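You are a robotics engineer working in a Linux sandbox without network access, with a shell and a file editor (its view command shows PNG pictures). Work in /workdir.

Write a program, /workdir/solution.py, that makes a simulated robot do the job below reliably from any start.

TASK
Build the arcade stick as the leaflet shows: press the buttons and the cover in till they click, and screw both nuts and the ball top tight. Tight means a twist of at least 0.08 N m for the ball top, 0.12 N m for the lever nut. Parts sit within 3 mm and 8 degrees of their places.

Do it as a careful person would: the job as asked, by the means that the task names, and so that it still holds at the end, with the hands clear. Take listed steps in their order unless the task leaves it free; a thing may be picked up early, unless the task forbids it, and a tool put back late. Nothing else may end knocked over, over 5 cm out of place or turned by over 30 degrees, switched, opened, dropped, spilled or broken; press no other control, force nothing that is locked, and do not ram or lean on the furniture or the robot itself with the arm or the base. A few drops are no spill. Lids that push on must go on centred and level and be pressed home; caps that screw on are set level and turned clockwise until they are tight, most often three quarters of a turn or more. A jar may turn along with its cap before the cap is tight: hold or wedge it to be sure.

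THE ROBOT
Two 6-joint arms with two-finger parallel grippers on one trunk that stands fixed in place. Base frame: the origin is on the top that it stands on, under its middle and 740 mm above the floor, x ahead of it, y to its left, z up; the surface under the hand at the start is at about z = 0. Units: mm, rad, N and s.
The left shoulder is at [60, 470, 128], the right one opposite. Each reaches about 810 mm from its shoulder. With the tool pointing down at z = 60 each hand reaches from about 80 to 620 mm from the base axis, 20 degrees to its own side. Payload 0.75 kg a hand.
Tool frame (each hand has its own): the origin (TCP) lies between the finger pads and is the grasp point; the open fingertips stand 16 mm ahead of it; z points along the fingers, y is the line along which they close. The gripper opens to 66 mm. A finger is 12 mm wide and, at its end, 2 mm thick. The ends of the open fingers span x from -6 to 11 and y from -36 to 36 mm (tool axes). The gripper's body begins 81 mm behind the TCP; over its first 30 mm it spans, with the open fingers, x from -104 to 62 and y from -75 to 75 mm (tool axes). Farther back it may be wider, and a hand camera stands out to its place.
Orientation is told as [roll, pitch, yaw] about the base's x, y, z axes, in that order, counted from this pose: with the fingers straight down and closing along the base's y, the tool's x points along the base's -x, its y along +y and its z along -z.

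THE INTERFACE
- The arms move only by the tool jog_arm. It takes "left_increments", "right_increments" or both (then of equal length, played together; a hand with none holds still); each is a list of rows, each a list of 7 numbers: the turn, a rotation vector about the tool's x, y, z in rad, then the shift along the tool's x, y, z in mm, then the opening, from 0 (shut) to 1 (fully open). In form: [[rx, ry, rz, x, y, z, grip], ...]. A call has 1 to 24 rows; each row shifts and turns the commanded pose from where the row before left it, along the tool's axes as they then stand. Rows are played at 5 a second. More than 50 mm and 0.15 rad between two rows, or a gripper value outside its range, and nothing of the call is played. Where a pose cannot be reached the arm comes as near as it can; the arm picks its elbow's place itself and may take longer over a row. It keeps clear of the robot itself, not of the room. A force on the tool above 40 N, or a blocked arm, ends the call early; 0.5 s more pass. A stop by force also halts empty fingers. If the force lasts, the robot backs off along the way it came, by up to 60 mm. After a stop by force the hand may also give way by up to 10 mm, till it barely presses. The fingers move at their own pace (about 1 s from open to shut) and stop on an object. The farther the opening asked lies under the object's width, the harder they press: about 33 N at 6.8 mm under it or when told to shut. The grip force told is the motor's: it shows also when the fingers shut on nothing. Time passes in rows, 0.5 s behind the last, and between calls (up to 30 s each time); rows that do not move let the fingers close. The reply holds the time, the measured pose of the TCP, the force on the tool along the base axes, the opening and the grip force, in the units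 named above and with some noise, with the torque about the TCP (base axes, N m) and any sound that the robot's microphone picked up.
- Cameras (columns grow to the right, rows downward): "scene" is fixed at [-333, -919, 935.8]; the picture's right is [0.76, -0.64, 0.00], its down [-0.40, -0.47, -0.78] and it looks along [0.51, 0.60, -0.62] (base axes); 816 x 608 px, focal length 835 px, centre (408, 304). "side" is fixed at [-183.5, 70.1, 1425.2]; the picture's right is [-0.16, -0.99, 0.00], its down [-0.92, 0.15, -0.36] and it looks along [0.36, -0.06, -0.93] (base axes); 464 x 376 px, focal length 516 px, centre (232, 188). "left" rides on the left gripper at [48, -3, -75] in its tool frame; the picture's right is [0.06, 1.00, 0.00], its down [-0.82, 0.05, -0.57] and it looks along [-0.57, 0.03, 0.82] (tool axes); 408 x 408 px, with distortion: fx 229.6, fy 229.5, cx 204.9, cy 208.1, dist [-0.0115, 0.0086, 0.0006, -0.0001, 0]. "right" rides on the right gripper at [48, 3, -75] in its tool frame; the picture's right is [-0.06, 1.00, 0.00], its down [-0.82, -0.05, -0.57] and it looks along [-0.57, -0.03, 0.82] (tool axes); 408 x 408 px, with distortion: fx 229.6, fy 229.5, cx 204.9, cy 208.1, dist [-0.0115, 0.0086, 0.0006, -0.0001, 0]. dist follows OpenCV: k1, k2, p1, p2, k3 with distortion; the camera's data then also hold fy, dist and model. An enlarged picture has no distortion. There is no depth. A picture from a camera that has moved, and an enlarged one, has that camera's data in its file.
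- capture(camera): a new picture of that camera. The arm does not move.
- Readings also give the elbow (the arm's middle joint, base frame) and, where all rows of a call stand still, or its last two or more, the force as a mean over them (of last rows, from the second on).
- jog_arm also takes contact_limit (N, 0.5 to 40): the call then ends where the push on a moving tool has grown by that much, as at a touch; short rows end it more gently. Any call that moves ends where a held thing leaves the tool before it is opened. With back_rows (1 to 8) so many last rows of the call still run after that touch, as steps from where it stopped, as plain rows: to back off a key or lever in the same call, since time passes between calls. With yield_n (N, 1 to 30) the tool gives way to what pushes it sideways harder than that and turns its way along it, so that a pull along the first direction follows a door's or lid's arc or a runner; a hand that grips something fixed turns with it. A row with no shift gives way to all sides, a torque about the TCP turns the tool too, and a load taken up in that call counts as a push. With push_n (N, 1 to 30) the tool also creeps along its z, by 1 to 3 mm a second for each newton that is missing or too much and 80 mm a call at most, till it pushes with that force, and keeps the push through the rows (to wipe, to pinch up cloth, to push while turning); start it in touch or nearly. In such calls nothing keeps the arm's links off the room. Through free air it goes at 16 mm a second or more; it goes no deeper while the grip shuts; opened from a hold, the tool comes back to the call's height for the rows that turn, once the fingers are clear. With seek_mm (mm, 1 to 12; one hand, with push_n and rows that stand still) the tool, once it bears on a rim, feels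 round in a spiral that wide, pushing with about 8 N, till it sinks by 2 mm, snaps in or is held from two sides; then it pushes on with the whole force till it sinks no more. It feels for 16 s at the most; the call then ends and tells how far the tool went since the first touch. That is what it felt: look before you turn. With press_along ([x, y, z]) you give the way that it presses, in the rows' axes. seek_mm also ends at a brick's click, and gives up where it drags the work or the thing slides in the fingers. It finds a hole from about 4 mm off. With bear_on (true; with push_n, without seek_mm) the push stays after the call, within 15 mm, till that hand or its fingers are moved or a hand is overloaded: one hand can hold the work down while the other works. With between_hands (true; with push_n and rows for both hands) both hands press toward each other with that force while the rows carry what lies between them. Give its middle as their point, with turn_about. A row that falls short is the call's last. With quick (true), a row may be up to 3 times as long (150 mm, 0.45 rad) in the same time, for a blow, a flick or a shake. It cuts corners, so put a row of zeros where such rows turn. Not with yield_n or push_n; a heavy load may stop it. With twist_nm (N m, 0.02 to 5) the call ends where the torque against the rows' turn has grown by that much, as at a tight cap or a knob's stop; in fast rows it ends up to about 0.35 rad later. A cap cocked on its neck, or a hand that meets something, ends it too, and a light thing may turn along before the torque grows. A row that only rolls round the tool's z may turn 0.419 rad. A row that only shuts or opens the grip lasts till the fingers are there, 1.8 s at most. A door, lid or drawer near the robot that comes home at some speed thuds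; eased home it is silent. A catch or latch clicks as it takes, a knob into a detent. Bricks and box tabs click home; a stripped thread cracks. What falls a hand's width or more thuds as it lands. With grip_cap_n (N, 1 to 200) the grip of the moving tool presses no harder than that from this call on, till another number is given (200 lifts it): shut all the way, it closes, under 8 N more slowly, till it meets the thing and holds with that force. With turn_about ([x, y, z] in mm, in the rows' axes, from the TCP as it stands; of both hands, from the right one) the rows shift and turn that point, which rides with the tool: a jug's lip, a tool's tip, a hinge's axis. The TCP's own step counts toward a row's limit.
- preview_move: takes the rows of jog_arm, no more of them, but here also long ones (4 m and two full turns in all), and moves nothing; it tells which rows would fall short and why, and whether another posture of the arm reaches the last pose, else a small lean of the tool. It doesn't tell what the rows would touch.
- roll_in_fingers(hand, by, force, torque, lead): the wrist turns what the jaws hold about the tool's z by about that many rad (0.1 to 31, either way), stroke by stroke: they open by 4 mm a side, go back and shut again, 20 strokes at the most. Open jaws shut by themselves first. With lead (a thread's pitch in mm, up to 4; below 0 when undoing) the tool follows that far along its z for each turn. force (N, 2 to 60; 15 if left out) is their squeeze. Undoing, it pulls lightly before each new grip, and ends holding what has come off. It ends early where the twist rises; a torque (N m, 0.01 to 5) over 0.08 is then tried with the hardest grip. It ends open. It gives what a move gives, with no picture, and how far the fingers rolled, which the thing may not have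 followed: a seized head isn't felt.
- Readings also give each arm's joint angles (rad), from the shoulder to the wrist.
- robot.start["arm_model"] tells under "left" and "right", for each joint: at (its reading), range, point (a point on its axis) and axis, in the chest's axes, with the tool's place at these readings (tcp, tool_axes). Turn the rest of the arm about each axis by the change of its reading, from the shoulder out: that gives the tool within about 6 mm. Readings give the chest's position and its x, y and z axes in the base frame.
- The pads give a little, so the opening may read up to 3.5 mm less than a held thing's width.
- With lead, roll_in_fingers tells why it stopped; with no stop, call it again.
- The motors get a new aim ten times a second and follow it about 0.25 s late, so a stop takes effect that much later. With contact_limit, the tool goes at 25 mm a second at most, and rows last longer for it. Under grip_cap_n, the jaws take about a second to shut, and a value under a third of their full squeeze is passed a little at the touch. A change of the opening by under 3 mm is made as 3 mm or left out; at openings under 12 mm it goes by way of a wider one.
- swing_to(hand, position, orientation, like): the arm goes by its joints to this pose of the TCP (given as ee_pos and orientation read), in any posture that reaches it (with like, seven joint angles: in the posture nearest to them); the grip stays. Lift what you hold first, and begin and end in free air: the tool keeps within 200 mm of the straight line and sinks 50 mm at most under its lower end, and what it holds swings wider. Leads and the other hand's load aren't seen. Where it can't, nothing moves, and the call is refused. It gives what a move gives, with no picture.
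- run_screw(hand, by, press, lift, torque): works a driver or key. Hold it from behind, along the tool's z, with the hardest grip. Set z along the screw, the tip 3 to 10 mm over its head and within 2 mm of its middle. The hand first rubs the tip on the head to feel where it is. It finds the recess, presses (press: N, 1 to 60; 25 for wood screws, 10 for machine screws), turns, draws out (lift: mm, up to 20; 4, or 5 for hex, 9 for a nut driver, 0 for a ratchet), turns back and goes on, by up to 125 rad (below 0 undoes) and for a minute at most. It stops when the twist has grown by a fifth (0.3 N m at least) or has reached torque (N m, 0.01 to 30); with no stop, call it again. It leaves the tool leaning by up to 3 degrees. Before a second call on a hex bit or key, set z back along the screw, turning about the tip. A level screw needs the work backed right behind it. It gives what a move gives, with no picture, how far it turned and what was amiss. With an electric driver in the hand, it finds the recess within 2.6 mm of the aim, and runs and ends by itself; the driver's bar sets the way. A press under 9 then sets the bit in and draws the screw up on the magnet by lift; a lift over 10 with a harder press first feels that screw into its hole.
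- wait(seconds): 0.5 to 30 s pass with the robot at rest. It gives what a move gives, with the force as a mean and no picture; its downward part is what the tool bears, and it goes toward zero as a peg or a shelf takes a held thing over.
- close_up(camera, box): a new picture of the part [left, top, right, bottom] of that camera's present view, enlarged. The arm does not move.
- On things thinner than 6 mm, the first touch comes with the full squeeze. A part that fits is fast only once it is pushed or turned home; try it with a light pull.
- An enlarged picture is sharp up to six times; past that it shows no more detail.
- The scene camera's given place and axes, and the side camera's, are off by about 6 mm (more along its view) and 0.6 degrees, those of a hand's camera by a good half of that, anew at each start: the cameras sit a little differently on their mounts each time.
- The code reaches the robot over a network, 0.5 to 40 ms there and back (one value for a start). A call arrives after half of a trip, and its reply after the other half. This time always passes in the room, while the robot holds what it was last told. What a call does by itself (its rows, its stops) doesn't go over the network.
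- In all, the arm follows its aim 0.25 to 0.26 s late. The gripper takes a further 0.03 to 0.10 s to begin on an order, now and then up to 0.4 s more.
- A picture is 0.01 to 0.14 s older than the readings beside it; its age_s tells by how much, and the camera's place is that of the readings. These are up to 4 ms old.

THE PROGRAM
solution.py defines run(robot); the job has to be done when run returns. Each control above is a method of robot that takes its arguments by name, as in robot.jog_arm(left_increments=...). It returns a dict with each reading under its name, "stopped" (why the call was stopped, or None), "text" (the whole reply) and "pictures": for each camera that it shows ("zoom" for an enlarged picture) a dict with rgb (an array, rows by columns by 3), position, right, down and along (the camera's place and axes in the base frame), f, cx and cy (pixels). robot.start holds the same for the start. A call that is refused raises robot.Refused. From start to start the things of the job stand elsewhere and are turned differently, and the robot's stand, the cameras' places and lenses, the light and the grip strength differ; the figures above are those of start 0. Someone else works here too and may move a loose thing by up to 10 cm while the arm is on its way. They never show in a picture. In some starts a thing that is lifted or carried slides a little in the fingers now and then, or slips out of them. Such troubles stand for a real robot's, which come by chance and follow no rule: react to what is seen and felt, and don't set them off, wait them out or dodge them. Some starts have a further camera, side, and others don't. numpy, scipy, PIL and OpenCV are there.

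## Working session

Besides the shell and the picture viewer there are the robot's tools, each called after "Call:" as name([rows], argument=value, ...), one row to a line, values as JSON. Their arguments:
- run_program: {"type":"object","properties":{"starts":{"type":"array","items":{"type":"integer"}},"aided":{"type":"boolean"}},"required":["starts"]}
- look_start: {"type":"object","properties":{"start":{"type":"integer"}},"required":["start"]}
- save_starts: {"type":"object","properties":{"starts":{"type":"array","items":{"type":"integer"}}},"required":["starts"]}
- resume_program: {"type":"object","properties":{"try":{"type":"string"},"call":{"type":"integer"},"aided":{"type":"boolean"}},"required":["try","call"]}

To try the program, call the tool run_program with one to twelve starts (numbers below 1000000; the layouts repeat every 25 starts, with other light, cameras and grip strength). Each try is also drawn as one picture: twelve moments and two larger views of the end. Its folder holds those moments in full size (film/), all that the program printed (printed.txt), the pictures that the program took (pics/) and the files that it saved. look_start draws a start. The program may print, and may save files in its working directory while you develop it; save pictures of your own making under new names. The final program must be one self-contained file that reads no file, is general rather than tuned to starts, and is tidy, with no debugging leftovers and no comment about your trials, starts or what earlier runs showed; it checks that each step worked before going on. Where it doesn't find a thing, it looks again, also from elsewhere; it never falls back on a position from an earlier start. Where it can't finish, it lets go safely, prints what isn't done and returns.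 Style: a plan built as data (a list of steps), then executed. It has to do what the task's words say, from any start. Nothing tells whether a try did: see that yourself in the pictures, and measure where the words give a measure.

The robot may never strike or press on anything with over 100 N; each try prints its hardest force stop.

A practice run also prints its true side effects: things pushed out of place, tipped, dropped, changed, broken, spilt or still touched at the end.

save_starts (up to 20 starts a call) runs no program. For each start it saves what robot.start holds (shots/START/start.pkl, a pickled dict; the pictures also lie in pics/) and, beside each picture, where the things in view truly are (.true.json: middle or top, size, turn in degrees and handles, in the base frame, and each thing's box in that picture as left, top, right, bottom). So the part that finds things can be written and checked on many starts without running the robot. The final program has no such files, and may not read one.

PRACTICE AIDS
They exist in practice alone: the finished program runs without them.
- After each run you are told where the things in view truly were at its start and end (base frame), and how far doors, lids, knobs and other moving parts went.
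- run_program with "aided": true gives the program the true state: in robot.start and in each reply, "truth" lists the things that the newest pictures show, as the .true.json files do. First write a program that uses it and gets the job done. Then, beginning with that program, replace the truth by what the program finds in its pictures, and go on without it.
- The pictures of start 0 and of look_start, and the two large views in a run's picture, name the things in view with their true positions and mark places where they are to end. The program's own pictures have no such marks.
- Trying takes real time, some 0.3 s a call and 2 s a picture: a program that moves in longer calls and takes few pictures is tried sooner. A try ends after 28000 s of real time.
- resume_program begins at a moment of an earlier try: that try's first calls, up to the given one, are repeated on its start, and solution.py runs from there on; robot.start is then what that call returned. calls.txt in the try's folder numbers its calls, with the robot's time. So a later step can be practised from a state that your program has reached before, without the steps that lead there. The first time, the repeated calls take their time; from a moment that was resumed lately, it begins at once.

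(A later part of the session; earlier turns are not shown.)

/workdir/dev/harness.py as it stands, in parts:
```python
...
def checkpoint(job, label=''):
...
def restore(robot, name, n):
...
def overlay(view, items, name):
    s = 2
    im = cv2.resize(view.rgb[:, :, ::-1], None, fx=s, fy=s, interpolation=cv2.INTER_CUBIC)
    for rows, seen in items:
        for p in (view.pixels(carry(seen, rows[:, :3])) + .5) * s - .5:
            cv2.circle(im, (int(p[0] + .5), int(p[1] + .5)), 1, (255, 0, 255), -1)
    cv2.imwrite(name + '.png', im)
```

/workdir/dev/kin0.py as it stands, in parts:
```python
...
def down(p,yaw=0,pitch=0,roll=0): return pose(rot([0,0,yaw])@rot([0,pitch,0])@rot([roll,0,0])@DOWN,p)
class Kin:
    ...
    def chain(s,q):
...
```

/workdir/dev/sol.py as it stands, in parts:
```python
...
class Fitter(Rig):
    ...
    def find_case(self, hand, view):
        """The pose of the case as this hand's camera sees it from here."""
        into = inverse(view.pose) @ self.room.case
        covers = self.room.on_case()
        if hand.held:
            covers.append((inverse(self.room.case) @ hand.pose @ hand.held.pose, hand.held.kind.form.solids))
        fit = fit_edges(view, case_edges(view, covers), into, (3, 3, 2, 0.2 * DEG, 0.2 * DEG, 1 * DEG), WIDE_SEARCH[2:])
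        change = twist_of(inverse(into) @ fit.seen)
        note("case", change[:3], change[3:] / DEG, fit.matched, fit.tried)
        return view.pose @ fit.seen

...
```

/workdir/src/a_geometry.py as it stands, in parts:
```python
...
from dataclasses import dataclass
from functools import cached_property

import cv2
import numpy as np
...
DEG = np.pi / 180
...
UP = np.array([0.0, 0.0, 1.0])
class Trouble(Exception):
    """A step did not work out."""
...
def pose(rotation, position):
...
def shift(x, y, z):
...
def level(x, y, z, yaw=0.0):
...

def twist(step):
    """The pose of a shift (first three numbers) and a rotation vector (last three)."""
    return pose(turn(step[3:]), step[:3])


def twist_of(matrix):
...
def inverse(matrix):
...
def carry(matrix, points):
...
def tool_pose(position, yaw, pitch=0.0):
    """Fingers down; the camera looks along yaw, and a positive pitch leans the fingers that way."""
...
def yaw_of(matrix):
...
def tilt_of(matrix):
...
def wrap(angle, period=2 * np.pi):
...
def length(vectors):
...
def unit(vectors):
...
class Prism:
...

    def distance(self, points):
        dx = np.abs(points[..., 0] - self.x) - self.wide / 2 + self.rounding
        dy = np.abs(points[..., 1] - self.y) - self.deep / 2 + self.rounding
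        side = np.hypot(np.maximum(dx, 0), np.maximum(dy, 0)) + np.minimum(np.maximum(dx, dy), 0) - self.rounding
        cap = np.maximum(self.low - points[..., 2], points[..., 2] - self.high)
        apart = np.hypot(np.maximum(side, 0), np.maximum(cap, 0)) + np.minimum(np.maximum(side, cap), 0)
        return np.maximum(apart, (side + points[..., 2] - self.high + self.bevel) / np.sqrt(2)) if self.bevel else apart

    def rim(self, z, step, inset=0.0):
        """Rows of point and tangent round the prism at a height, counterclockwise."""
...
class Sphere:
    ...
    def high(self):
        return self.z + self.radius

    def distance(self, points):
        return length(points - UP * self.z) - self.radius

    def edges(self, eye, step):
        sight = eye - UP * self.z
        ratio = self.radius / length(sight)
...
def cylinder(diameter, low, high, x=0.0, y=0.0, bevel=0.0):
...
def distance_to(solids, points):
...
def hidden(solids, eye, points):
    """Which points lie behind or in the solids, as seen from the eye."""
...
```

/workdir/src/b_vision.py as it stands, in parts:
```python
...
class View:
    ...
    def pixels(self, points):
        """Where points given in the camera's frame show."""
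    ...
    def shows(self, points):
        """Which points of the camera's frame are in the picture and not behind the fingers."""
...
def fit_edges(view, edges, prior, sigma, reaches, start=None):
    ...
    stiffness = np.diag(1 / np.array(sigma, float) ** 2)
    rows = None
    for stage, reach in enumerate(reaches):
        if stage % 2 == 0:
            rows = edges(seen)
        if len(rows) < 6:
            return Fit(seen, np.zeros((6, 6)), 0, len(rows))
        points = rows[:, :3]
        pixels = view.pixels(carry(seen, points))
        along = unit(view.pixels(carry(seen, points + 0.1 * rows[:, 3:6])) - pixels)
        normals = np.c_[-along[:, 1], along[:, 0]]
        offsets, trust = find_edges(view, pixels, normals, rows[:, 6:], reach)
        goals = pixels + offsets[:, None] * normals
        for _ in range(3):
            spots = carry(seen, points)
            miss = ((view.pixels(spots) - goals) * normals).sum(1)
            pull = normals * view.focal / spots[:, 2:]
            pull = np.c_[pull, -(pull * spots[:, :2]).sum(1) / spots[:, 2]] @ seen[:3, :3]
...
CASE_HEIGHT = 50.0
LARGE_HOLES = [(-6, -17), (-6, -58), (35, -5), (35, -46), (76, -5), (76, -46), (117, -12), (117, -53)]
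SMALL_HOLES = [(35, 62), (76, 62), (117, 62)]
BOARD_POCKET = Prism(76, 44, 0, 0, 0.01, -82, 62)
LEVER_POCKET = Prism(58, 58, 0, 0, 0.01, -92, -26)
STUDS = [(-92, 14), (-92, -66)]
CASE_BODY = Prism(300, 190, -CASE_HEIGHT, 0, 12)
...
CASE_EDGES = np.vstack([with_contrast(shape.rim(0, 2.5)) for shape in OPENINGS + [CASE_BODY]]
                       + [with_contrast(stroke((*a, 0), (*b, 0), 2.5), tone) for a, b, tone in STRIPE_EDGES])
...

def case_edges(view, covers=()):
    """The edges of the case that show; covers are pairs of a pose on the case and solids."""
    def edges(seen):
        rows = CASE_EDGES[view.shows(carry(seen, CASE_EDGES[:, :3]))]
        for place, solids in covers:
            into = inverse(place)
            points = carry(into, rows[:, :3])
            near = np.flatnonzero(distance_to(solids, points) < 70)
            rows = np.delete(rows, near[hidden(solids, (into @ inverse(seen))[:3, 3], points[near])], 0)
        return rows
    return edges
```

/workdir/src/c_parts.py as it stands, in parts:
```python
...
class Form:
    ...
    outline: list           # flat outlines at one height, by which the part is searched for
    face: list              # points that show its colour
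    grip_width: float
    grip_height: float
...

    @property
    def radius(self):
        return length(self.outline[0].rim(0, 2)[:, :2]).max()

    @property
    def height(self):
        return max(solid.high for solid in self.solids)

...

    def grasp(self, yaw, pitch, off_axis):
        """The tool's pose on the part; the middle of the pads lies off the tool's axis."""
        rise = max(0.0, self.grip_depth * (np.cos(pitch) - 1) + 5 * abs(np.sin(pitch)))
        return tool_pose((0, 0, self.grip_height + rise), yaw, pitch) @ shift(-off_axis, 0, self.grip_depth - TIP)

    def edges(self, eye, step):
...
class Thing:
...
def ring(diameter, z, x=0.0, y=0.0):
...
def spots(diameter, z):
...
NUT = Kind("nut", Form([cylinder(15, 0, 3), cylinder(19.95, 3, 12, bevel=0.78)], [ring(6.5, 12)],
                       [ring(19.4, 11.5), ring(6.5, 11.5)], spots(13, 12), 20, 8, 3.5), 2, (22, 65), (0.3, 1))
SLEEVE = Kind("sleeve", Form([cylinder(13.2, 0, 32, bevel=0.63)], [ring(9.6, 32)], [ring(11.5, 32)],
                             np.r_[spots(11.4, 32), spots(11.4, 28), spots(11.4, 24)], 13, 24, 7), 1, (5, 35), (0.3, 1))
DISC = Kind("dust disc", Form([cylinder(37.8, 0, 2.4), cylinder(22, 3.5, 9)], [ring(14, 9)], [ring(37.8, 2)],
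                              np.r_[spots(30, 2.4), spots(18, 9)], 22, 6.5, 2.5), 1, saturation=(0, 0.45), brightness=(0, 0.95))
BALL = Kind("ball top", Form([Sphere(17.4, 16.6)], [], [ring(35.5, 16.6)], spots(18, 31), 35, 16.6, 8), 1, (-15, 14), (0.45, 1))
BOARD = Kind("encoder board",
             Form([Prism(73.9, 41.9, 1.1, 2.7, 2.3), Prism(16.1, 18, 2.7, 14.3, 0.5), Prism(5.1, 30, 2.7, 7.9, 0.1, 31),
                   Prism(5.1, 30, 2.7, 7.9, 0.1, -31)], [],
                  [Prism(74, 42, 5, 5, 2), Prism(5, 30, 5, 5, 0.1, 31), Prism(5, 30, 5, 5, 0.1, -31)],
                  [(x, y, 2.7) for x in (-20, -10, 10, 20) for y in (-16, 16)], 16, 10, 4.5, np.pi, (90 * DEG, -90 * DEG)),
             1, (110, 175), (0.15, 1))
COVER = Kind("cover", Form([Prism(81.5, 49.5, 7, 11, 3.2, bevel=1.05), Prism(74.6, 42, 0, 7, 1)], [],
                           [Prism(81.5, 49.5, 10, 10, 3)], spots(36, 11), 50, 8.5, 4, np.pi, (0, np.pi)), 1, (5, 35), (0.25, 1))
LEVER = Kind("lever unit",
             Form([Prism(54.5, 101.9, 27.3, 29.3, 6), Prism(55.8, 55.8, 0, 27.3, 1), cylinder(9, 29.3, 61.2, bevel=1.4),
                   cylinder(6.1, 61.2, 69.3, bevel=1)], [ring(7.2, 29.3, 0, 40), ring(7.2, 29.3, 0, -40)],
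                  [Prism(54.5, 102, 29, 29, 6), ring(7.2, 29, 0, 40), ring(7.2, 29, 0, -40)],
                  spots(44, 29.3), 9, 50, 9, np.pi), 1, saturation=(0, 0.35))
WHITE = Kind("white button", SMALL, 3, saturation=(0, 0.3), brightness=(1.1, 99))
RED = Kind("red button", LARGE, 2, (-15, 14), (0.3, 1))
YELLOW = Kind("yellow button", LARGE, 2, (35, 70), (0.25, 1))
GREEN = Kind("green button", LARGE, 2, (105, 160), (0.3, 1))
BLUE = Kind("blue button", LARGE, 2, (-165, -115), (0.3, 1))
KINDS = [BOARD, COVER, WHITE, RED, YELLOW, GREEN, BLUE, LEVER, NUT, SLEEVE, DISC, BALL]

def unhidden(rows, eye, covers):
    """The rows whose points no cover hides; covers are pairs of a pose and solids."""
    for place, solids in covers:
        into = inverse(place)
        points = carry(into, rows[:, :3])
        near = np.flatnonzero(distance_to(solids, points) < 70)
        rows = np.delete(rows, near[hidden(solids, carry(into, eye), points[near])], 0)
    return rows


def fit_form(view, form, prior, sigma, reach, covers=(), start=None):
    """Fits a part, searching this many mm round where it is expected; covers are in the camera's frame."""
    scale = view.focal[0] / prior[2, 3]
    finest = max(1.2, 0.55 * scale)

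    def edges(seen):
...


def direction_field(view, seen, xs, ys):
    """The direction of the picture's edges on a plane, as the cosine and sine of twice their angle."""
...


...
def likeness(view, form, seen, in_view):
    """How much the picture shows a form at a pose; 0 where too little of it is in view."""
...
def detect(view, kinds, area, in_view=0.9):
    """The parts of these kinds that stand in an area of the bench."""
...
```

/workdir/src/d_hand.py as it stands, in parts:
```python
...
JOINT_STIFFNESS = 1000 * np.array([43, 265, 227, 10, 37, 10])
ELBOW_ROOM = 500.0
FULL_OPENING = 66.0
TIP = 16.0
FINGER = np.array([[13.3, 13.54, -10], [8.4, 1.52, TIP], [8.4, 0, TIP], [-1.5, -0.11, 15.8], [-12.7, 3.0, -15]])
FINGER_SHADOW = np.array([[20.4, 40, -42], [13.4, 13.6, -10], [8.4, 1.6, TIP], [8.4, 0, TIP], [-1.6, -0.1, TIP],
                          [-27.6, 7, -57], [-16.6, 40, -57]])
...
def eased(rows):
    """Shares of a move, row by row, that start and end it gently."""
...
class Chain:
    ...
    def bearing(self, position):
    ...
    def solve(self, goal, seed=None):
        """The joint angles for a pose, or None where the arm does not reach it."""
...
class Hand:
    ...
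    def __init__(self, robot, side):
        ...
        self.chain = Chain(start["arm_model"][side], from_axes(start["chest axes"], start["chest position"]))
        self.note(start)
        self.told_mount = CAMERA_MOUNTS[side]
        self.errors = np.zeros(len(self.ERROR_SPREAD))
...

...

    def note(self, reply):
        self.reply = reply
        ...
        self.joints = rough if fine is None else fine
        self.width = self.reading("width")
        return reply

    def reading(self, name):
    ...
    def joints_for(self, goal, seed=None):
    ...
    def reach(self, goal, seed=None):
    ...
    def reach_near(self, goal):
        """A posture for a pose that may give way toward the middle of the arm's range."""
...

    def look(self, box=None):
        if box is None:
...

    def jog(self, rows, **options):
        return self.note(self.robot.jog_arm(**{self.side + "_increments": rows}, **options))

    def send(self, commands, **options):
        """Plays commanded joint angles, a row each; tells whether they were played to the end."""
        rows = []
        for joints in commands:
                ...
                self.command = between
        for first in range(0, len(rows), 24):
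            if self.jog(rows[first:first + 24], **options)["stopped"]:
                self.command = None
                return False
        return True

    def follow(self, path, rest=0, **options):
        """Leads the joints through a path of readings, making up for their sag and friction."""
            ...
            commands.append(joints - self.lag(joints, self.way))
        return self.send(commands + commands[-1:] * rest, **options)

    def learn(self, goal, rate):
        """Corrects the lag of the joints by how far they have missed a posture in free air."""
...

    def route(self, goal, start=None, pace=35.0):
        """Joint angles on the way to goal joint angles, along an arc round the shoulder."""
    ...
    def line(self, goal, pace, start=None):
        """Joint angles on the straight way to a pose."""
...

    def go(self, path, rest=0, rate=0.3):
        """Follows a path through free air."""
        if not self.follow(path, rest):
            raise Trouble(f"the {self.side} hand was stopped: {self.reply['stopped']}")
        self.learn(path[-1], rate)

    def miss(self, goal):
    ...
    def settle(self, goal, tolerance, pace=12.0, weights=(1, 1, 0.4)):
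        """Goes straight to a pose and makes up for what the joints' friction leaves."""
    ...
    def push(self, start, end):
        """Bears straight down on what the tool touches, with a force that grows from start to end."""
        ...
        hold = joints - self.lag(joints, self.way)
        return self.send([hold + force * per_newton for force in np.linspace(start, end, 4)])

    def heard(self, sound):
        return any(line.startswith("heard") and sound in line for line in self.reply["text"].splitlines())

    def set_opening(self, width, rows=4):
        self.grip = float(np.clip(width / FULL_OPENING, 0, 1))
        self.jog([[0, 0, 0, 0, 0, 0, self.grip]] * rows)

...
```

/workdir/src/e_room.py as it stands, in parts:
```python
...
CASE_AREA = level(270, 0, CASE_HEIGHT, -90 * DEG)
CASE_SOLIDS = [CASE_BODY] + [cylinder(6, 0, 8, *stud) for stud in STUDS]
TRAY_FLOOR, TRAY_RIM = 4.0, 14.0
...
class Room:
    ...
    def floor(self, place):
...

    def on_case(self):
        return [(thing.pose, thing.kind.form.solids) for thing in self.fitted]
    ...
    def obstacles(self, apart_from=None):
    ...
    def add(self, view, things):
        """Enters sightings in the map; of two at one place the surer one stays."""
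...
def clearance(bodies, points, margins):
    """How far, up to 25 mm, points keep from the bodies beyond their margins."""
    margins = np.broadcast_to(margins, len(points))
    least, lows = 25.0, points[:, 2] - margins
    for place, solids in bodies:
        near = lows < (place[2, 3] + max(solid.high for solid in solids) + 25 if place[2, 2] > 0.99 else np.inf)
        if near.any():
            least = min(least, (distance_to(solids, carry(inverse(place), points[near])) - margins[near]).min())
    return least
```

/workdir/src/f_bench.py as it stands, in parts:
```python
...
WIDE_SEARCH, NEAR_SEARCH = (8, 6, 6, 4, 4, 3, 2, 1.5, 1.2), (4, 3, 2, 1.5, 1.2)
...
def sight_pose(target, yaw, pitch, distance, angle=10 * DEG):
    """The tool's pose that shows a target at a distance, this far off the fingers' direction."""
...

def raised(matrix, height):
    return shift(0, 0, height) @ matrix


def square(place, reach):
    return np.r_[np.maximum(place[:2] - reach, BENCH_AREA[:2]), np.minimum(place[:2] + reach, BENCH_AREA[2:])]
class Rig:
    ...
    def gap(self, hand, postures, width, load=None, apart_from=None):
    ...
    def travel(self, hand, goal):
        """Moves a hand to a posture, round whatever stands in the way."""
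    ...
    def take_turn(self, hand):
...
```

```bash
cd /workdir && python3 - <<'EOF'
p='src/c_parts.py'; s=open(p).read()
s=s.replace('''def direction_field(view''','''def weigh(form, seen, prior, doubt):
    """Weighs a fitted pose, whose distance rests on the part's size alone, against an expected one and its doubt."""
    middle, expected = (carry(matrix, UP * form.outline[0].high) for matrix in (seen, prior))
    noise = 0.1 ** 2 * np.eye(3) + np.outer(middle, middle) * (0.003 + 0.1 / form.radius) ** 2
    doubt = prior[:3, :3] @ np.diag(np.square(doubt)) @ prior[:3, :3].T
    return shift(*noise @ np.linalg.solve(doubt + noise, expected - middle)) @ seen


def direction_field(view''')
open(p,'w').write(s)

p='src/b_vision.py'; s=open(p).read()
a=s.index("def case_edges(view")
s=s[:a]+'''def unhidden(rows, eye, covers):
    """The rows whose points no cover hides; covers are pairs of a pose and solids."""
    for place, solids in covers:
        into = inverse(place)
        points = carry(into, rows[:, :3])
        near = np.flatnonzero(distance_to(solids, points) < 70)
        rows = np.delete(rows, near[hidden(solids, carry(into, eye), points[near])], 0)
    return rows


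def case_edges(view, covers):
    """The edges of the case that show, for a pose of it; covers are in the case's frame."""
    return lambda seen: unhidden(CASE_EDGES[view.shows(carry(seen, CASE_EDGES[:, :3]))], inverse(seen)[:3, 3], covers)
'''
s=s.replace('''        pixels = view.pixels(carry(seen, points))
        along''','''        pixels = view.pixels(carry(seen, points))
        along''')
open(p,'w').write(s)
p='src/c_parts.py'; s=open(p).read()
a=s.index("def unhidden("); b=s.index("def fit_form(")
s=s[:a]+s[b:]
open(p,'w').write(s)

p='src/d_hand.py'; s=open(p).read()
s=s.replace('''    def look(self, box=None):''','''    def look_at(self, place, radius):
        """An enlarged picture of what lies within a radius of a place."""
        point = carry(inverse(self.pose @ self.mount), place)
        half = int(np.clip(radius * FOCAL * length(point) / point[2] ** 2, 34, PICTURE_SIZE / 2))
        left, top = np.clip(FOCAL * point[:2] / point[2] + PICTURE_SIZE / 2 - half, 0, PICTURE_SIZE - 2 * half).astype(int).tolist()
        return self.look([left, top, left + 2 * half, top + 2 * half])

    def look(self, box=None):''')
s=s.replace("TIP = 16.0\n","TIP = 16.0\nFOCAL, PICTURE_SIZE = 230.0, 408\n")
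s=s.replace('''    def heard(self, sound):
        return any(line.startswith("heard") and sound in line for line in self.reply["text"].splitlines())
''','''    def strokes(self, rows, opening):
        """Turns what is between the fingers clockwise, in strokes of so many rows; ends holding it."""
        wide = opening / FULL_OPENING
        stroke = ([[0, 0, 0, 0, 0, 0, wide]] + [[0, 0, -ROLL_STEP, 0, 0, 0, wide]] * rows
                  + [[0, 0, 0, 0, 0, 0, 0]] + [[0, 0, ROLL_STEP, 0, 0, 0, 0]] * rows + [[0, 0, 0, 0, 0, 0, 0]])
        count = 24 // len(stroke)
        self.grip = 0.0
        self.jog(stroke * count)
        return count * rows * ROLL_STEP
''')
s=s.replace("ELBOW_ROOM = 500.0\n","ELBOW_ROOM = 500.0\nROLL_STEP = 0.41\n")
s=s.replace('''        self.width = self.reading("width")
        return reply''','''        self.width = self.reading("width")
        self.snaps += any(line.startswith("heard") and "snap" in line for line in reply.get("text", "").splitlines())
        return reply''')
s=s.replace('''        self.note(start)
''','''        self.snaps = 0
        self.read(start)
''')
s=s.replace("def note(self, reply)","def read(self, reply)").replace("self.note(","self.read(")
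s=s.replace('''    def set_opening(self, width, rows=4):
        self.grip = float(np.clip(width / FULL_OPENING, 0, 1))
        self.jog([[0, 0, 0, 0, 0, 0, self.grip]] * rows)''','''    def set_opening(self, width, **options):
        self.grip = float(np.clip(width / FULL_OPENING, 0, 1))
        self.jog([[0, 0, 0, 0, 0, 0, self.grip]], **options)''')
s=s.replace('''        for first in range(0, len(rows), 24):
            if self.jog(rows[first:first + 24], **options)["stopped"]:
                self.command = None
                return False
        return True
''','''        for first in range(0, len(rows), 24):
            self.jog(rows[first:first + 24])
''')
s=s.replace('''    def jog(self, rows, **options):
        return self.read(self.robot.jog_arm(**{self.side + "_increments": rows}, **options))
''','''    def jog(self, rows, **options):
        stopped = self.read(self.robot.jog_arm(**{self.side + "_increments": rows}, **options))["stopped"]
        if stopped:
            self.command = None
            raise Trouble(f"the {self.side} hand was stopped: {stopped}")
''')
s=s.replace('''    def send(self, commands, **options):
        """Plays commanded joint angles, a row each; tells whether they were played to the end."""''','''    def send(self, commands):
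        """Plays commanded joint angles, a row each."""''')
s=s.replace("def follow(self, path, rest=0, **options):","def follow(self, path):").replace("        return self.send(commands + commands[-1:] * rest, **options)","        self.send(commands)")
s=s.replace('''    def go(self, path, rest=0, rate=0.3):
        """Follows a path through free air."""
        if not self.follow(path, rest):
            raise Trouble(f"the {self.side} hand was stopped: {self.reply['stopped']}")
        self.learn(path[-1], rate)
''','''    def go(self, path):
        """Follows a path through free air, and corrects the lag of the joints by how far they miss its end."""
        self.follow(path)
        for row, way in enumerate((-1, 1)):
            self.learnt[row] += 0.3 * np.clip(self.joints - path[-1], -0.008, 0.008) * (self.way == way)

    def rise(self, height, pace=14.0):
        self.follow(self.line(raised(self.pose, height), pace))
''')
a=s.index("    def learn(self"); b=s.index("    def route(")
s=s[:a]+s[b:]
s=s.replace("        return self.send([hold + force","        self.send([hold + force")
open(p,'w').write(s)

p='src/f_bench.py'; s=open(p).read()
s=s.replace('''def raised(matrix, height):
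    return shift(0, 0, height) @ matrix


''','')
open(p,'w').write(s)
p='src/a_geometry.py'; s=open(p).read()
s=s.replace('''def twist(step):''','''def raised(matrix, height):
    return shift(0, 0, height) @ matrix


def twist(step):''')
open(p,'w').write(s)

p='src/e_room.py'; s=open(p).read()
s=s.replace('''    least, lows = 25.0, points[:, 2] - margins
    for place, solids in bodies:
        near = lows < (place[2, 3] + max(solid.high for solid in solids) + 25 if place[2, 2] > 0.99 else np.inf)
        if near.any():
            least = min(least, (distance_to(solids, carry(inverse(place), points[near])) - margins[near]).min())
    return least''','''    least = 25.0
    for place, solids in bodies:
        local = carry(inverse(place), points)
        near = ((local[:, 2] - margins < max(solid.high for solid in solids) + least)
                & (np.hypot(local[:, 0], local[:, 1]) - margins < max(solid.extent for solid in solids) + least))
        if near.any():
            least = min(least, (distance_to(solids, local[near]) - margins[near]).min())
    return least''')
s=s.replace("cylinder(6, 0, 8, *stud)","cylinder(6, 0, 7.5, *stud)")
open(p,'w').write(s)
p='src/a_geometry.py'; s=open(p).read()
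s=s.replace('''    def distance(self, points):
        dx''','''    @property
    def extent(self):
        return np.hypot(abs(self.x) + self.wide / 2, abs(self.y) + self.deep / 2)

    def distance(self, points):
        dx''')
s=s.replace('''        return self.z + self.radius

''','''        return self.z + self.radius

    @property
    def extent(self):
        return self.radius

''')
open(p,'w').write(s)
EOF
cat > src/g_skills.py <<'EOF'


# ---------------------------------------------------------------- picking parts up and putting them down

PAD_MIDDLE = 3.4
STANDOFF = 70.0
AHEAD_BOX = [84, 10, 324, 250]
PITCHES = np.array([0, 12, -12, 22, -22, 32, -30, 40]) * DEG
PITCH_COST = 1 / (4 * DEG)


@dataclass
class Grasp:
    hand: Hand
    thing: Thing
    on_part: np.ndarray
    opening: float
    cost: float


def shortfall(gap):
    return np.inf if gap < 0.5 else 12 / gap + max(0.0, 6 - gap)


def cheapest(entries):
    return min(entries, key=lambda entry: entry[0], default=(np.inf, None))


def loose_sigma(form, lean):
    return 4, 4, 4, lean, lean, 3 * DEG if form.symmetry else 1e-4


class Handler(Rig):
    """Finds loose parts, takes them, and sets them down."""

    def grasp(self, hand, thing, on_part, pitch):
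        """What speaks against taking a part in this way where it stands."""
        tool, width = thing.pose @ on_part, thing.kind.form.grip_width
        joints = hand.reach(tool)
        before = None if joints is None else hand.reach(tool @ shift(0, 0, -STANDOFF), joints)
        if before is None or abs(joints[5]) > 2.7:
            return Grasp(hand, thing, on_part, width, np.inf)
        postures = [joints + t * (before - joints) for t in (0, 0.15, 0.3, 0.6, 1)]
        cost, opening = shortfall(self.gap(hand, postures, width + 12, apart_from=thing)), width + 12
        if cost > 3:
            cost, opening = min((cost, opening), (3 + shortfall(self.gap(hand, postures, width + 7, apart_from=thing)), width + 7))
        return Grasp(hand, thing, on_part, opening, cost + abs(pitch) * PITCH_COST + 0.4 * abs(joints[5]))

    def grasps(self, hand, thing, pitch):
        """The few best ways for a hand to take a part with its fingers leaning by a pitch."""
        if length((thing.place - hand.chain.shoulder)[:2]) > 620 + 200 * np.sin(abs(pitch)):
            return []
        form = thing.kind.form
        found = [self.grasp(hand, thing, form.grasp(yaw, pitch), pitch) for yaw in form.grip_yaws]
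        return sorted((grasp for grasp in found if grasp.cost < np.inf), key=lambda grasp: grasp.cost)[:2]

    def placing(self, hand, form, in_hand, seat, turns, heights, roll=0.0):
        """The best turn of a part on a seat, as a cost and the part's pose.

        in_hand is the part's pose in the tool's frame; the fingers have to be free at the two heights
        over the seat, and on the way through a clockwise roll.
        """
        found = []
        inward = unit((self.room.case[:3, 3] - seat[:3, 3]) * (1, 1, 0))
        for yaw in turns:
            placed = seat @ level(0, 0, 0, yaw)
            tools = [raised(placed, height) @ inverse(in_hand) for height in heights]
            tools += [raised(placed @ level(0, 0, 0, -t * roll), heights[0]) @ inverse(in_hand)
                      for t in np.linspace(0, 1, int(roll / 0.4) + 1)[1:]]
            postures = [hand.reach(tools[0])]
            while postures[-1] is not None and len(postures) < len(tools):
                postures.append(hand.reach(tools[len(postures)], postures[-1]))
            if postures[-1] is not None and max(abs(joints[5]) for joints in postures) < 2.85:
                cost = shortfall(self.gap(hand, postures, form.grip_width + 6) + 2)
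                found.append((cost + 1.5 * (1 - tools[0][:3, 0] @ inward) + 0.3 * abs(postures[0][5]), placed))
        return cheapest(found)

    def measure(self, view, thing, reach):
        """The pose in which a loose part stands."""
        form, prior = thing.kind.form, inverse(view.pose) @ thing.pose
        fit = fit_form(view, form, prior, loose_sigma(form, 0.4 * DEG), reach)
        note("  raw", twist_of(inverse(prior) @ fit.seen)[:3], fit.matched, fit.tried)
        seen = view.pose @ weigh(form, fit.seen, prior, (5, 5, 1.2))
        return level(*seen[:3, 3], yaw_of(seen))

    def sight_again(self, view, thing):
        """Renews the map round a part from a close look; gives the part where it still stands there."""
        room, area = self.room, square(thing.place, 60 + thing.kind.form.radius)
        room.loose.remove(thing)
        room.add(view, detect(view, [thing.kind], area, 0.5) + detect(view, [kind for kind in KINDS if kind is not thing.kind], area))
        for found in room.loose:
            if found.kind is thing.kind and length(found.place - thing.place) < 14:
                period = thing.kind.form.symmetry
                found.pose = level(*found.place, yaw_of(thing.pose) + (period and wrap(yaw_of(found.pose) - yaw_of(thing.pose), period)))
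                return found
        return None

    def look_round(self, place, kind):
        """Looks at the surroundings of a place from several sides, till one more part of a kind shows."""
        known = len(self.room.parts(kind))
        hand = min(self.hands, key=lambda hand: length(place - hand.chain.shoulder))
        self.take_turn(hand)
        hand.grip = 1.0
        for side in (0, 90, -90):
            yaw = hand.chain.bearing(place) + side * DEG
            self.travel(hand, hand.reach_near(sight_pose(place, yaw, 0, 320, 16 * DEG)))
            view = hand.look_at(place, 135)
            self.room.add(view, detect(view, KINDS, square(place, 170)))
            if len(self.room.parts(kind)) > known:
                return

    def pick(self, grasp):
        hand, form = grasp.hand, grasp.thing.kind.form
        self.take_turn(hand)
        hand.grip = 1.0
        self.travel(hand, hand.reach(grasp.thing.pose @ grasp.on_part @ shift(0, 0, -STANDOFF)))
        view = hand.look(AHEAD_BOX)
        thing = self.sight_again(view, grasp.thing)
        if thing is None:
            self.look_round(grasp.thing.place, grasp.thing.kind)
            raise Trouble(f"the {grasp.thing.kind.name} is no longer where it was")
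        if self.grasp(hand, thing, grasp.on_part, 0).cost > grasp.cost + 6:
            raise Trouble(f"something is in the way of the {thing.kind.name}")
        thing.pose = self.measure(view, thing, 1.5)
        note("found", thing.place, grasp.thing.place, thing.score)
        hand.grip = grasp.opening / FULL_OPENING
        hand.go(hand.line(thing.pose @ grasp.on_part @ shift(0, 0, -26), 14))
        view = hand.look(AHEAD_BOX)
        thing.pose = self.measure(view, thing, 1.5)
        if likeness(view, form, inverse(view.pose) @ thing.pose, 0.2) < 0.4:
            raise Trouble(f"the {thing.kind.name} has moved")
        tool = thing.pose @ grasp.on_part
        hand.settle(tool, 1.4, 7.0, (1, 1, 0.8))
        if length(hand.miss(tool)) > 3.5:
            raise Trouble(f"the fingers do not get round the {thing.kind.name}")
        hand.set_opening(0, grip_cap_n=200)
        note("width", hand.width, hand.miss(tool), hand.reading("force"))
        hand.held = Thing(thing.kind, inverse(hand.pose) @ thing.pose)
        self.room.loose.remove(thing)
        self.feel(hand, (0.8, 3.0, 0.8))
        hand.rise(45)

    def feel(self, hand, doubt):
        """Measures how the part sits in the fingers; doubt is how far it may have shifted, along the tool's axes."""
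        held = hand.held
        form = held.kind.form
        if not -4.5 < hand.width - form.grip_width < 1.5:
            raise Trouble(f"the {held.kind.name} is not between the fingers")
        view = hand.look(AHEAD_BOX)
        prior = inverse(hand.mount) @ held.pose
        fit, tipped = (fit_form(view, form, prior, loose_sigma(form, lean), 2.0) for lean in (0.1 * DEG, 4 * DEG))
        change = twist_of(inverse(prior) @ tipped.seen)
        note("  tipped ", change[:3], change[3:] / DEG, tipped.matched, tipped.tried)
        if tipped.share > 1.15 * fit.share:
            fit = tipped
        change = twist_of(inverse(held.pose) @ hand.mount @ fit.seen)
        note("  in hand", held.pose[:3, :3] @ change[:3], change[3:] / DEG, fit.matched, fit.tried, "w", hand.width)
        held.pose = hand.mount @ weigh(form, fit.seen, prior, doubt, inverse(hand.mount))
        note("held", held.place)

    def let_go(self, hand, rise):
        hand.set_opening(hand.held.kind.form.grip_width + 7)
        hand.held = None
        hand.go(hand.line(hand.pose @ shift(0, 0, -rise), 9))

    def free_spots(self, radius, near):
        """Flat, empty places on the bench, those nearest to a place first."""
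        circle = np.vstack([spots(2 * radius * k / 4, 0) for k in range(1, 5)] + [ring(2 * radius, 0).rim(0, 6)[:, :3]])
        grid = np.array([(x, y, 0.0) for x in range(100, 520, 20) for y in range(-400, 401, 20)])
        for spot in grid[np.argsort(length(grid - near))]:
            spot = spot + UP * self.room.floor(spot)
            if clearance(self.room.obstacles(), circle + spot + UP * 1.0, 0.0) > 2:
                yield level(*spot)

    def put_down(self, hand, taker):
        """Sets the held part down where the taker can take it with its fingers straight down."""
        held = hand.held
        form = held.kind.form
        near = np.array([330.0, 60 * (hand.sign + taker.sign) + 100 * (hand is taker) * hand.sign, 0])
        for spot in islice(self.free_spots(form.radius + 22, near), 40):
            cost, placed = self.placing(hand, form, held.pose, spot, np.arange(0, 360, 30) * DEG, (0, 40))
            if cost < 10 and any(grasp.cost < 6 for grasp in self.grasps(taker, Thing(held.kind, placed), 0)):
                break
        else:
            raise Trouble(f"there is no room to set the {held.kind.name} down")
        self.travel(hand, hand.reach(raised(placed, 40) @ inverse(held.pose)))
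        self.feel(hand, (0.5, 0.5, 0.5))
        hand.follow(hand.line(raised(placed, -2) @ inverse(held.pose), 7))
        place = (hand.pose @ held.pose)[:3, 3]
        self.room.loose.append(Thing(held.kind, level(*place[:2], placed[2, 3], yaw_of(placed))))
        self.let_go(hand, 45)
EOF
cat > src/h_fit.py <<'EOF'


# ---------------------------------------------------------------- fitting parts to the case

RELAY_COST = 14.0
AIMS = [(0, 0), (0, 0), (1.1, 0), (-1.1, 0), (0, 1.1), (0, -1.1), (2, 0), (-2, 0)]
NUT_STROKE, BALL_STROKE = 4, 10


@dataclass
class Step:
    kind: Kind
    method: str             # lay, click or screw
    seat: np.ndarray        # on the case, or on the part named as the base
    entry: float            # how far over the seat the part first meets anything
    release: float = 0.0    # how far over the seat the fingers let go
    base: Kind = None
    twist: float = 0.0      # what a screwed part is tightened to
    stroke: int = 0         # how many rows a turn of the wrist may take there


class Fitter(Handler):
    """Brings parts to their seats, fastens them and checks them."""

    def seat_of(self, step):
        bases = [thing.pose for thing in self.room.fitted if thing.kind is step.base]
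        return bases[0] @ step.seat if bases else step.seat

    def seating(self, hand, step, in_hand):
        """The best turn of a part on its seat, as a cost and the part's pose on the case."""
        form, seat = step.kind.form, self.room.case @ self.seat_of(step)
        tips = carry(seat @ inverse(in_hand), UP * TIP)[2]
        cost, placed = self.placing(hand, form, in_hand, seat, np.arange(0, 6.28, form.symmetry or 15 * DEG),
                                    (max(step.release, CASE_HEIGHT + 3 - tips), step.entry + 30), step.stroke * ROLL_STEP)
        return cost, None if placed is None else inverse(self.room.case) @ placed

    def choose(self, step):
        """The best grasp of a part for a step, and whether its hand can go on to the seat with it."""
        form, best, seatings = step.kind.form, (np.inf, None), {}
        for pitch in PITCHES:
            if best[0] < abs(pitch) * PITCH_COST + 2:
                break
            for thing in self.room.parts(step.kind):
                for grasp in (grasp for hand in self.hands for grasp in self.grasps(hand, thing, pitch)):
                    key = grasp.hand, pitch, form.symmetry and yaw_of(grasp.on_part)
                    if key not in seatings:
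                        seatings[key] = self.seating(grasp.hand, step, inverse(grasp.on_part))[0]
                    cost = grasp.cost + min(seatings[key], RELAY_COST) + 20 * max(0.0, 0.2 - thing.merit)
                    best = cheapest([best, (cost, (grasp, seatings[key] < RELAY_COST))])
        if best[1] is None:
            raise Trouble(f"no {step.kind.name} is within reach")
        return best[1]

    def fetch(self, step):
        """Gives a hand that holds the part of a step so that it can seat it."""
        for _ in range(4):
            grasp, direct = self.choose(step)
            note("grasp", grasp.hand.side, grasp.thing.place, grasp.cost, grasp.opening, tilt_of(grasp.on_part) / DEG, direct)
            self.pick(grasp)
            if direct:
                return grasp.hand
            upright = [inverse(step.kind.form.grasp(yaw, 0)) for yaw in step.kind.form.grip_yaws[:2]]
            self.put_down(grasp.hand, min(self.hands, key=lambda hand: min(self.seating(hand, step, way)[0] for way in upright)))
        raise Trouble(f"no hand gets a good hold of the {step.kind.name}")

    def find_case(self, hand, view):
        """The pose of the case as this hand's camera sees it from here."""
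        room = self.room
        covers = room.on_case()
        if hand.held:
            covers.append((inverse(room.case) @ hand.pose @ hand.held.pose, hand.held.kind.form.solids))
        into, sigma = inverse(view.pose) @ room.case, (4, 4, 2, 0.2 * DEG, 0.2 * DEG, 1 * DEG)
        fit = fit_edges(view, case_edges(view, covers), into, sigma, WIDE_SEARCH[2:])
        change = twist_of(inverse(into) @ fit.seen)
        note("  case", change[:3], change[3:] / DEG, fit.matched, fit.tried)
        if fit.share < 0.55:
            raise Trouble("the case is not where it was")
        seen = view.pose @ fit.seen
        room.case = level(*seen[:2, 3], CASE_HEIGHT, yaw_of(seen))
        return seen

    def hover(self, hand, step):
        """Brings the held part high over its seat; gives its pose there on the case."""
        placed = self.seating(hand, step, hand.held.pose)[1]
        if placed is None:
            raise Trouble(f"the {hand.side} hand cannot seat the {step.kind.name}")
        self.travel(hand, hand.reach(raised(self.room.case @ placed, step.entry + 30) @ inverse(hand.held.pose)))
        self.feel(hand, (0.5, 0.5, 0.5))
        return placed

    def line_up(self, hand, step, placed, aim):
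        """Brings the held part just over its seat; gives the pose of the tool with the part seated."""
        case = self.find_case(hand, hand.look())
        for tolerance in (0.6, 0.7, 0.8, 1.0, 1.2):
            hand.go(hand.line(raised(case @ placed, step.entry + 3.5) @ inverse(hand.held.pose) @ shift(*aim, 0), 8))
            case = self.find_case(hand, hand.look())
            tool = case @ placed @ inverse(hand.held.pose) @ shift(*aim, 0)
            note("off", hand.miss(tool) - UP * step.entry)
            if length(hand.miss(tool)[:2]) < tolerance:
                break
        return tool

    def sink(self, hand, step, tool):
        """Lowers the part into its seat; tells whether it went in."""
        for depth in np.linspace(step.entry, step.release, int((step.entry - step.release) / 9) + 2)[1:]:
            hand.follow(hand.line(raised(tool, depth - 1), 3))
            note("down", depth, hand.miss(tool), hand.reading("force"))
            if hand.miss(tool)[2] > depth + 2.5:
                return False
        return True

    def start_thread(self, hand, step, tool):
        """Turns the part on its thread under a light push; a pull tells whether the thread has taken."""
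        hand.follow(hand.line(raised(tool, step.entry - 4), 2))
        note("touch", hand.miss(tool), hand.reading("force"))
        axis, path = shift(*(tool @ hand.held.pose)[:3, 3]), [hand.joints]
        for t in eased(step.stroke * ROLL_STEP / 0.13):
            turned = axis @ level(0, 0, step.entry - 4, -t * step.stroke * ROLL_STEP) @ inverse(axis) @ tool
            path.append(hand.joints_for(turned, path[-1]))
        hand.follow(path[1:])
        low = hand.pose[2, 3]
        note("turned", hand.miss(turned), hand.reading("force"))
        hand.rise(6, 3)
        note("pulled", hand.pose[2, 3] - low, hand.reading("force"))
        if hand.pose[2, 3] - low > 3:
            return False
        hand.rise(0)
        return True

    def insert(self, hand, step):
        """Leaves the held part on its seat, or started on its thread; gives its pose on the case."""
        for aim in AIMS:
            placed = self.hover(hand, step)
            tool = self.line_up(hand, step, placed, aim)
            if (self.start_thread if step.method == "screw" else self.sink)(hand, step, tool):
                self.let_go(hand, step.entry - step.release + 30)
                return placed
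            hand.follow(hand.line(raised(pose(hand.pose[:3, :3], tool[:3, 3]), step.entry + 8), 6))
        raise Trouble(f"the {step.kind.name} does not go onto its seat")

    def inspect(self, hand, step, placed):
        """Looks at a seat; gives the pose on the case of the part that is there, or None."""
        form = step.kind.form
        hand.grip = 1.0
        tool = tool_pose(carry(self.room.case @ placed, UP * max(form.height, -placed[2, 3])) + UP * 45, yaw_of(hand.pose))
        self.travel(hand, hand.reach(tool, hand.joints))
        case = self.find_case(hand, hand.look())
        view = hand.look(AHEAD_BOX)
        into = inverse(view.pose) @ case
        covers = [(into @ place, solids) for place, solids in self.room.on_case()]
        covers += [(into, [CASE_BODY])] * (step.kind is not BOARD)
        fit = fit_form(view, form, into @ placed, loose_sigma(form, 0.2 * DEG), 2.0, covers)
        note("seated", twist_of(inverse(into @ placed) @ fit.seen) / [1, 1, 1, DEG, DEG, DEG], fit.matched, fit.tried)
        return inverse(into) @ weigh(form, fit.seen, into @ placed, (2, 2, 0.3)) if fit.share > 0.5 else None

    def press(self, hand, step, placed):
        """Presses on the part with shut fingers till it snaps in."""
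        top = carry(self.room.case @ placed, UP * step.kind.form.height)
        tool = pose(hand.pose[:3, :3], top) @ shift(-PAD_MIDDLE, 0, -TIP)
        hand.set_opening(0)
        hand.settle(raised(tool, 9), 1.8)
        hand.follow(hand.line(raised(tool, -2), 3))
        for force in (9, 15, 21, 26):
            if not hand.snaps:
                hand.push(force - 6, force)
                note("push", force, hand.miss(tool), hand.reading("force"), hand.snaps)
        hand.go(hand.line(raised(tool, 25), 10))
        if not hand.snaps:
            raise Trouble(f"the {step.kind.name} did not click")


def note(*words):
    pass


def seat(spot, z):
    return level(*spot, z)


LEVER_SPOT, BOARD_SPOT = (LEVER_POCKET.x, LEVER_POCKET.y), (BOARD_POCKET.x, BOARD_POCKET.y)
PLAN = ([Step(BOARD, "lay", seat(BOARD_SPOT, -23.2), 23), Step(COVER, "click", seat(BOARD_SPOT, -7), 7, 3)]
        + [Step(WHITE, "click", seat(hole, -17), 17, 6) for hole in SMALL_HOLES]
        + [Step(kind, "click", seat(hole, -17), 17, 6)
           for kind, hole in zip((RED, RED, YELLOW, YELLOW, GREEN, GREEN, BLUE, BLUE), LARGE_HOLES)]
        + [Step(LEVER, "lay", seat(LEVER_SPOT, -27.2), 27.2)]
        + [Step(NUT, "screw", seat(stud, 2.2), 5, twist=0.12, stroke=4) for stud in STUDS]
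        + [Step(kind, "lay", shift(0, 0, 29.3), 40, base=LEVER) for kind in (SLEEVE, DISC)]
        + [Step(BALL, "screw", shift(0, 0, 61.3), 8, base=LEVER, twist=0.08, stroke=10)])
EOF
python3 - <<'EOF'
p='/workdir/src/c_parts.py'; s=open(p).read()
s=s.replace('''def weigh(form, seen, prior, doubt):
    """Weighs a fitted pose, whose distance rests on the part's size alone, against an expected one and its doubt."""''','''def weigh(form, seen, prior, doubt, axes=None):
    """Weighs a fitted pose, whose distance rests on the part's size alone, against an expected one.

    doubt is the spread of the expected pose along the axes of a frame, or else along its own.
    """
    axes = (prior if axes is None else axes)[:3, :3]''')
s=s.replace("doubt = prior[:3, :3] @ np.diag(np.square(doubt)) @ prior[:3, :3].T","doubt = axes @ np.diag(np.square(doubt)) @ axes.T")
s=s.replace('''    def grasp(self, yaw, pitch, off_axis):
        """The tool's pose on the part; the middle of the pads lies off the tool's axis."""''','''    def grasp(self, yaw, pitch):
        """The tool's pose on the part; the middle of the pads lies off the tool's axis."""''')
s=s.replace("shift(-off_axis, 0, self.grip_depth - TIP)","shift(-PAD_MIDDLE, 0, self.grip_depth - TIP)")
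open(p,'w').write(s)
p='/workdir/src/e_room.py'; s=open(p).read()
s=s.replace('''    def on_case(self):''','''    def parts(self, kind):
        return [thing for thing in self.loose if thing.kind is kind]

    def on_case(self):''')
open(p,'w').write(s)
p='/workdir/src/a_geometry.py'; s=open(p).read()
s=s.replace("from functools import cached_property\n","from functools import cached_property\nfrom itertools import islice\n")
open(p,'w').write(s)
EOF
cat > dev/dbg.py <<'EOF'

_fit_edges = fit_edges
DRAW = [False, 0]
def fit_edges(view, edges, prior, sigma, reaches, start=None):
    fit = _fit_edges(view, edges, prior, sigma, reaches, start)
    if DRAW[0] and sys._getframe(2).f_code.co_name != 'detect':
        key = sys._getframe(1).f_code.co_name
        view.items = {**getattr(view, 'items', {}), key: (edges(fit.seen), fit.seen)}
        if not hasattr(view, 'name'): view.name = f'o{DRAW[1].n:04d}'
        overlay(view, view.items.values(), view.name)
    return fit
def upgrade(job, draw=True):
    job.__class__ = globals().get('Job', Fitter)
    for h in job.hands: h.snaps = getattr(h, 'snaps', 0)
    DRAW[:] = draw, job.hands[0].robot
    return job
def note(*words):
    print('  ', *[round(float(w), 2) if isinstance(w, (float, np.floating)) else w for w in words])
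EOF
sed -i "s/cv2.imwrite(name + '.png', im)/cv2.imwrite(name + '.jpg', im)/" dev/harness.py
cat > dev/x7.py <<'EOF'
def run(robot):
    job = upgrade(restore(robot, '020_start0', 161))
    L, R = job.hands; room = job.room; robot = L.robot
    room.fitted = [Thing(PLAN[k].kind, PLAN[k].seat) for k in (0, 1, 13)]
    step = PLAN[14]; t = time.time()
    hand = job.fetch(step); print(time.time() - t); checkpoint(job, 'picked')
    placed = job.insert(hand, step)
    job.inspect(hand, step, placed); checkpoint(job, 'engaged')
    step = PLAN[15]
    hand = job.fetch(step); checkpoint(job, 'picked')
    placed = job.insert(hand, step)
    job.inspect(hand, step, placed); checkpoint(job, 'engaged')
EOF
dev/build.sh dev/harness.py dev/dbg.py dev/x7.py
```

```text
1687 solution.py
```

Call:
resume_program(try="020_start0", call=161)

```text
start 0: the program crashed; ended at 281 s after 26 calls; force stops 0; side effects: stick nut is still touched; picture: runs/025_start0/film.png
truly, at the start (base frame, mm): arcade stick case middle [252.0, -15.0, 29.0], turned -89.0 degrees; lever unit middle [278.0, 341.0, 39.0], turned -19.0 degrees; shaft sleeve middle [131.0, 324.0, 16.0], turned 77.0 degrees; dust disc middle [397.0, 357.0, 9.0], turned 13.0 degrees; encoder board middle [589.0, 285.0, 7.0], turned 24.0 degrees; large push button middle [284.0, -310.0, 17.0], turned -90.0 degrees; large push button middle [424.0, 29.0, 13.0], turned -159.0 degrees; large push button middle [233.0, -511.0, 13.0], turned -64.0 degrees; large push button middle [442.0, -487.0, 13.0], turned -73.0 degrees; large push button middle [270.0, -382.0, 17.0], turned -151.0 degrees; large push button middle [346.0, -310.0, 17.0], turned -90.0 degrees; large push button middle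 [411.0, -180.0, 13.0], turned -135.0 degrees; large push button middle [423.0, -329.0, 17.0], turned 91.0 degrees; small push button middle [124.0, -200.0, 13.0], turned 149.0 degrees; small push button middle [284.0, -248.0, 17.0], turned -90.0 degrees; small push button middle [211.0, -312.0, 17.0], turned -130.0 degrees
truly, at the end (base frame, mm): arcade stick case middle [251.0, -13.0, 37.0], turned -89.0 degrees; lever unit middle [224.0, 77.0, 71.0], turned 91.0 degrees; shaft sleeve middle [131.0, 324.0, 16.0], turned 77.0 degrees; dust disc middle [397.0, 357.0, 9.0], turned 13.0 degrees; encoder board middle [311.0, 71.0, 47.0], turned -89.0 degrees; large push button middle [284.0, -310.0, 17.0], turned -90.0 degrees; large push button middle [424.0, 29.0, 13.0], turned -159.0 degrees; large push button middle [233.0, -511.0, 13.0], turned -64.0 degrees; large push button middle [442.0, -487.0, 13.0], turned -73.0 degrees; large push button middle [270.0, -382.0, 17.0], turned -151.0 degrees; large push button middle [346.0, -310.0, 17.0], turned -90.0 degrees; large push button middle [411.0, -180.0, 13.0], turned -135.0 degrees; large push button middle [423.0, -329.0, 17.0], turned 91.0 degrees; small push button middle [124.0, -200.0, 13.0], turned 149.0 degrees; small push button middle [284.0, -248.0, 17.0], turned -90.0 degrees; small push button middle [211.0, -312.0, 17.0], turned -130.0 degrees
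   grasp left [376.16 280.95   4.  ] 0.99 32 0.0 True
     raw [ 0.1  -0.06 -2.95] 147 267
   found [376.58 280.8    3.27] [376.16 280.95   4.  ] 0.85
     raw [ 0.2  -0.69 -1.2 ] 172 267
   width 18.3 [ 0.02 -0.11  0.68] [-2.1, 1.2, 0.4]
     tipped  [ 0.63 -0.18 -0.51] [-0.03 -0.85  0.  ] 140 160
     in hand [-0.41  0.11  0.31] [-0.   -0.01 -0.  ] 137 161 w 18.3
   held [ 3.17  0.22 21.21]
16.47064781188965
[ck 171] picked
     tipped  [ 0.16 -0.23 -0.07] [-1.27 -0.07 -0.  ] 133 160
     in hand [ 0.    0.07 -0.21] [-0.01 -0.01 -0.  ] 130 159 w 18.3
   held [ 3.1   0.3  21.14]
     case [ 0.11 -0.57  0.09] [-0.01 -0.03 -0.01] 154 206
     case [-0.05  0.27 -0.26] [0.05 0.03 0.05] 85 136
   off [ 0.81 -1.19  5.13]
     case [-0.04 -0.24 -0.11] [ 0.07 -0.    0.03] 86 133
   off [ 0.63 -0.74  3.96]
     case [ 0.05  0.03 -0.08] [ 0.05 -0.    0.01] 89 133
   off [ 0.45 -0.65  4.33]
   touch [0.39 0.09 2.81] [-0.1, -0.6, 14.0]
   turned [ 0.89 -0.76  1.77] [-1.4, 2.0, 3.9]
   pulled 3.66 [-1.9, -0.2, -15.1]
     tipped  [-0.36 -0.45  0.9 ] [-2.55 -0.24 -0.  ] 127 150
     in hand [ 0.49 -0.17 -1.18] [-0.01 -0.01 -0.  ] 120 152 w 17.7
   held [ 3.05  0.15 20.92]
     case [0.65 0.71 0.75] [ 0.    0.01 -0.38] 24 158
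Traceback (most recent call last):
  File "solution.py", line 1682, in run
    placed = job.insert(hand, step)
  File "solution.py", line 1554, in insert
    tool = self.line_up(hand, step, placed, aim)
  File "solution.py", line 1513, in line_up
    case = self.find_case(hand, hand.look())
  File "solution.py", line 1497, in find_case
    raise Trouble("the case is not where it was")
<run_path>.Trouble: the case is not where it was
```

```bash
cd /workdir && ls runs/025_start0/*.jpg | tr '\n' ' '; python3 dev/mont.py v/a.png 3 600 $(ls runs/025_start0/o*.jpg | sed -n '1p;3p;4p;5p;6p;8p')
```

```text
runs/025_start0/o0164.jpg runs/025_start0/o0166.jpg runs/025_start0/o0170.jpg runs/025_start0/o0173.jpg runs/025_start0/o0174.jpg runs/025_start0/o0176.jpg runs/025_start0/o0178.jpg runs/025_start0/o0180.jpg runs/025_start0/o0186.jpg runs/025_start0/o0187.jpg 
```

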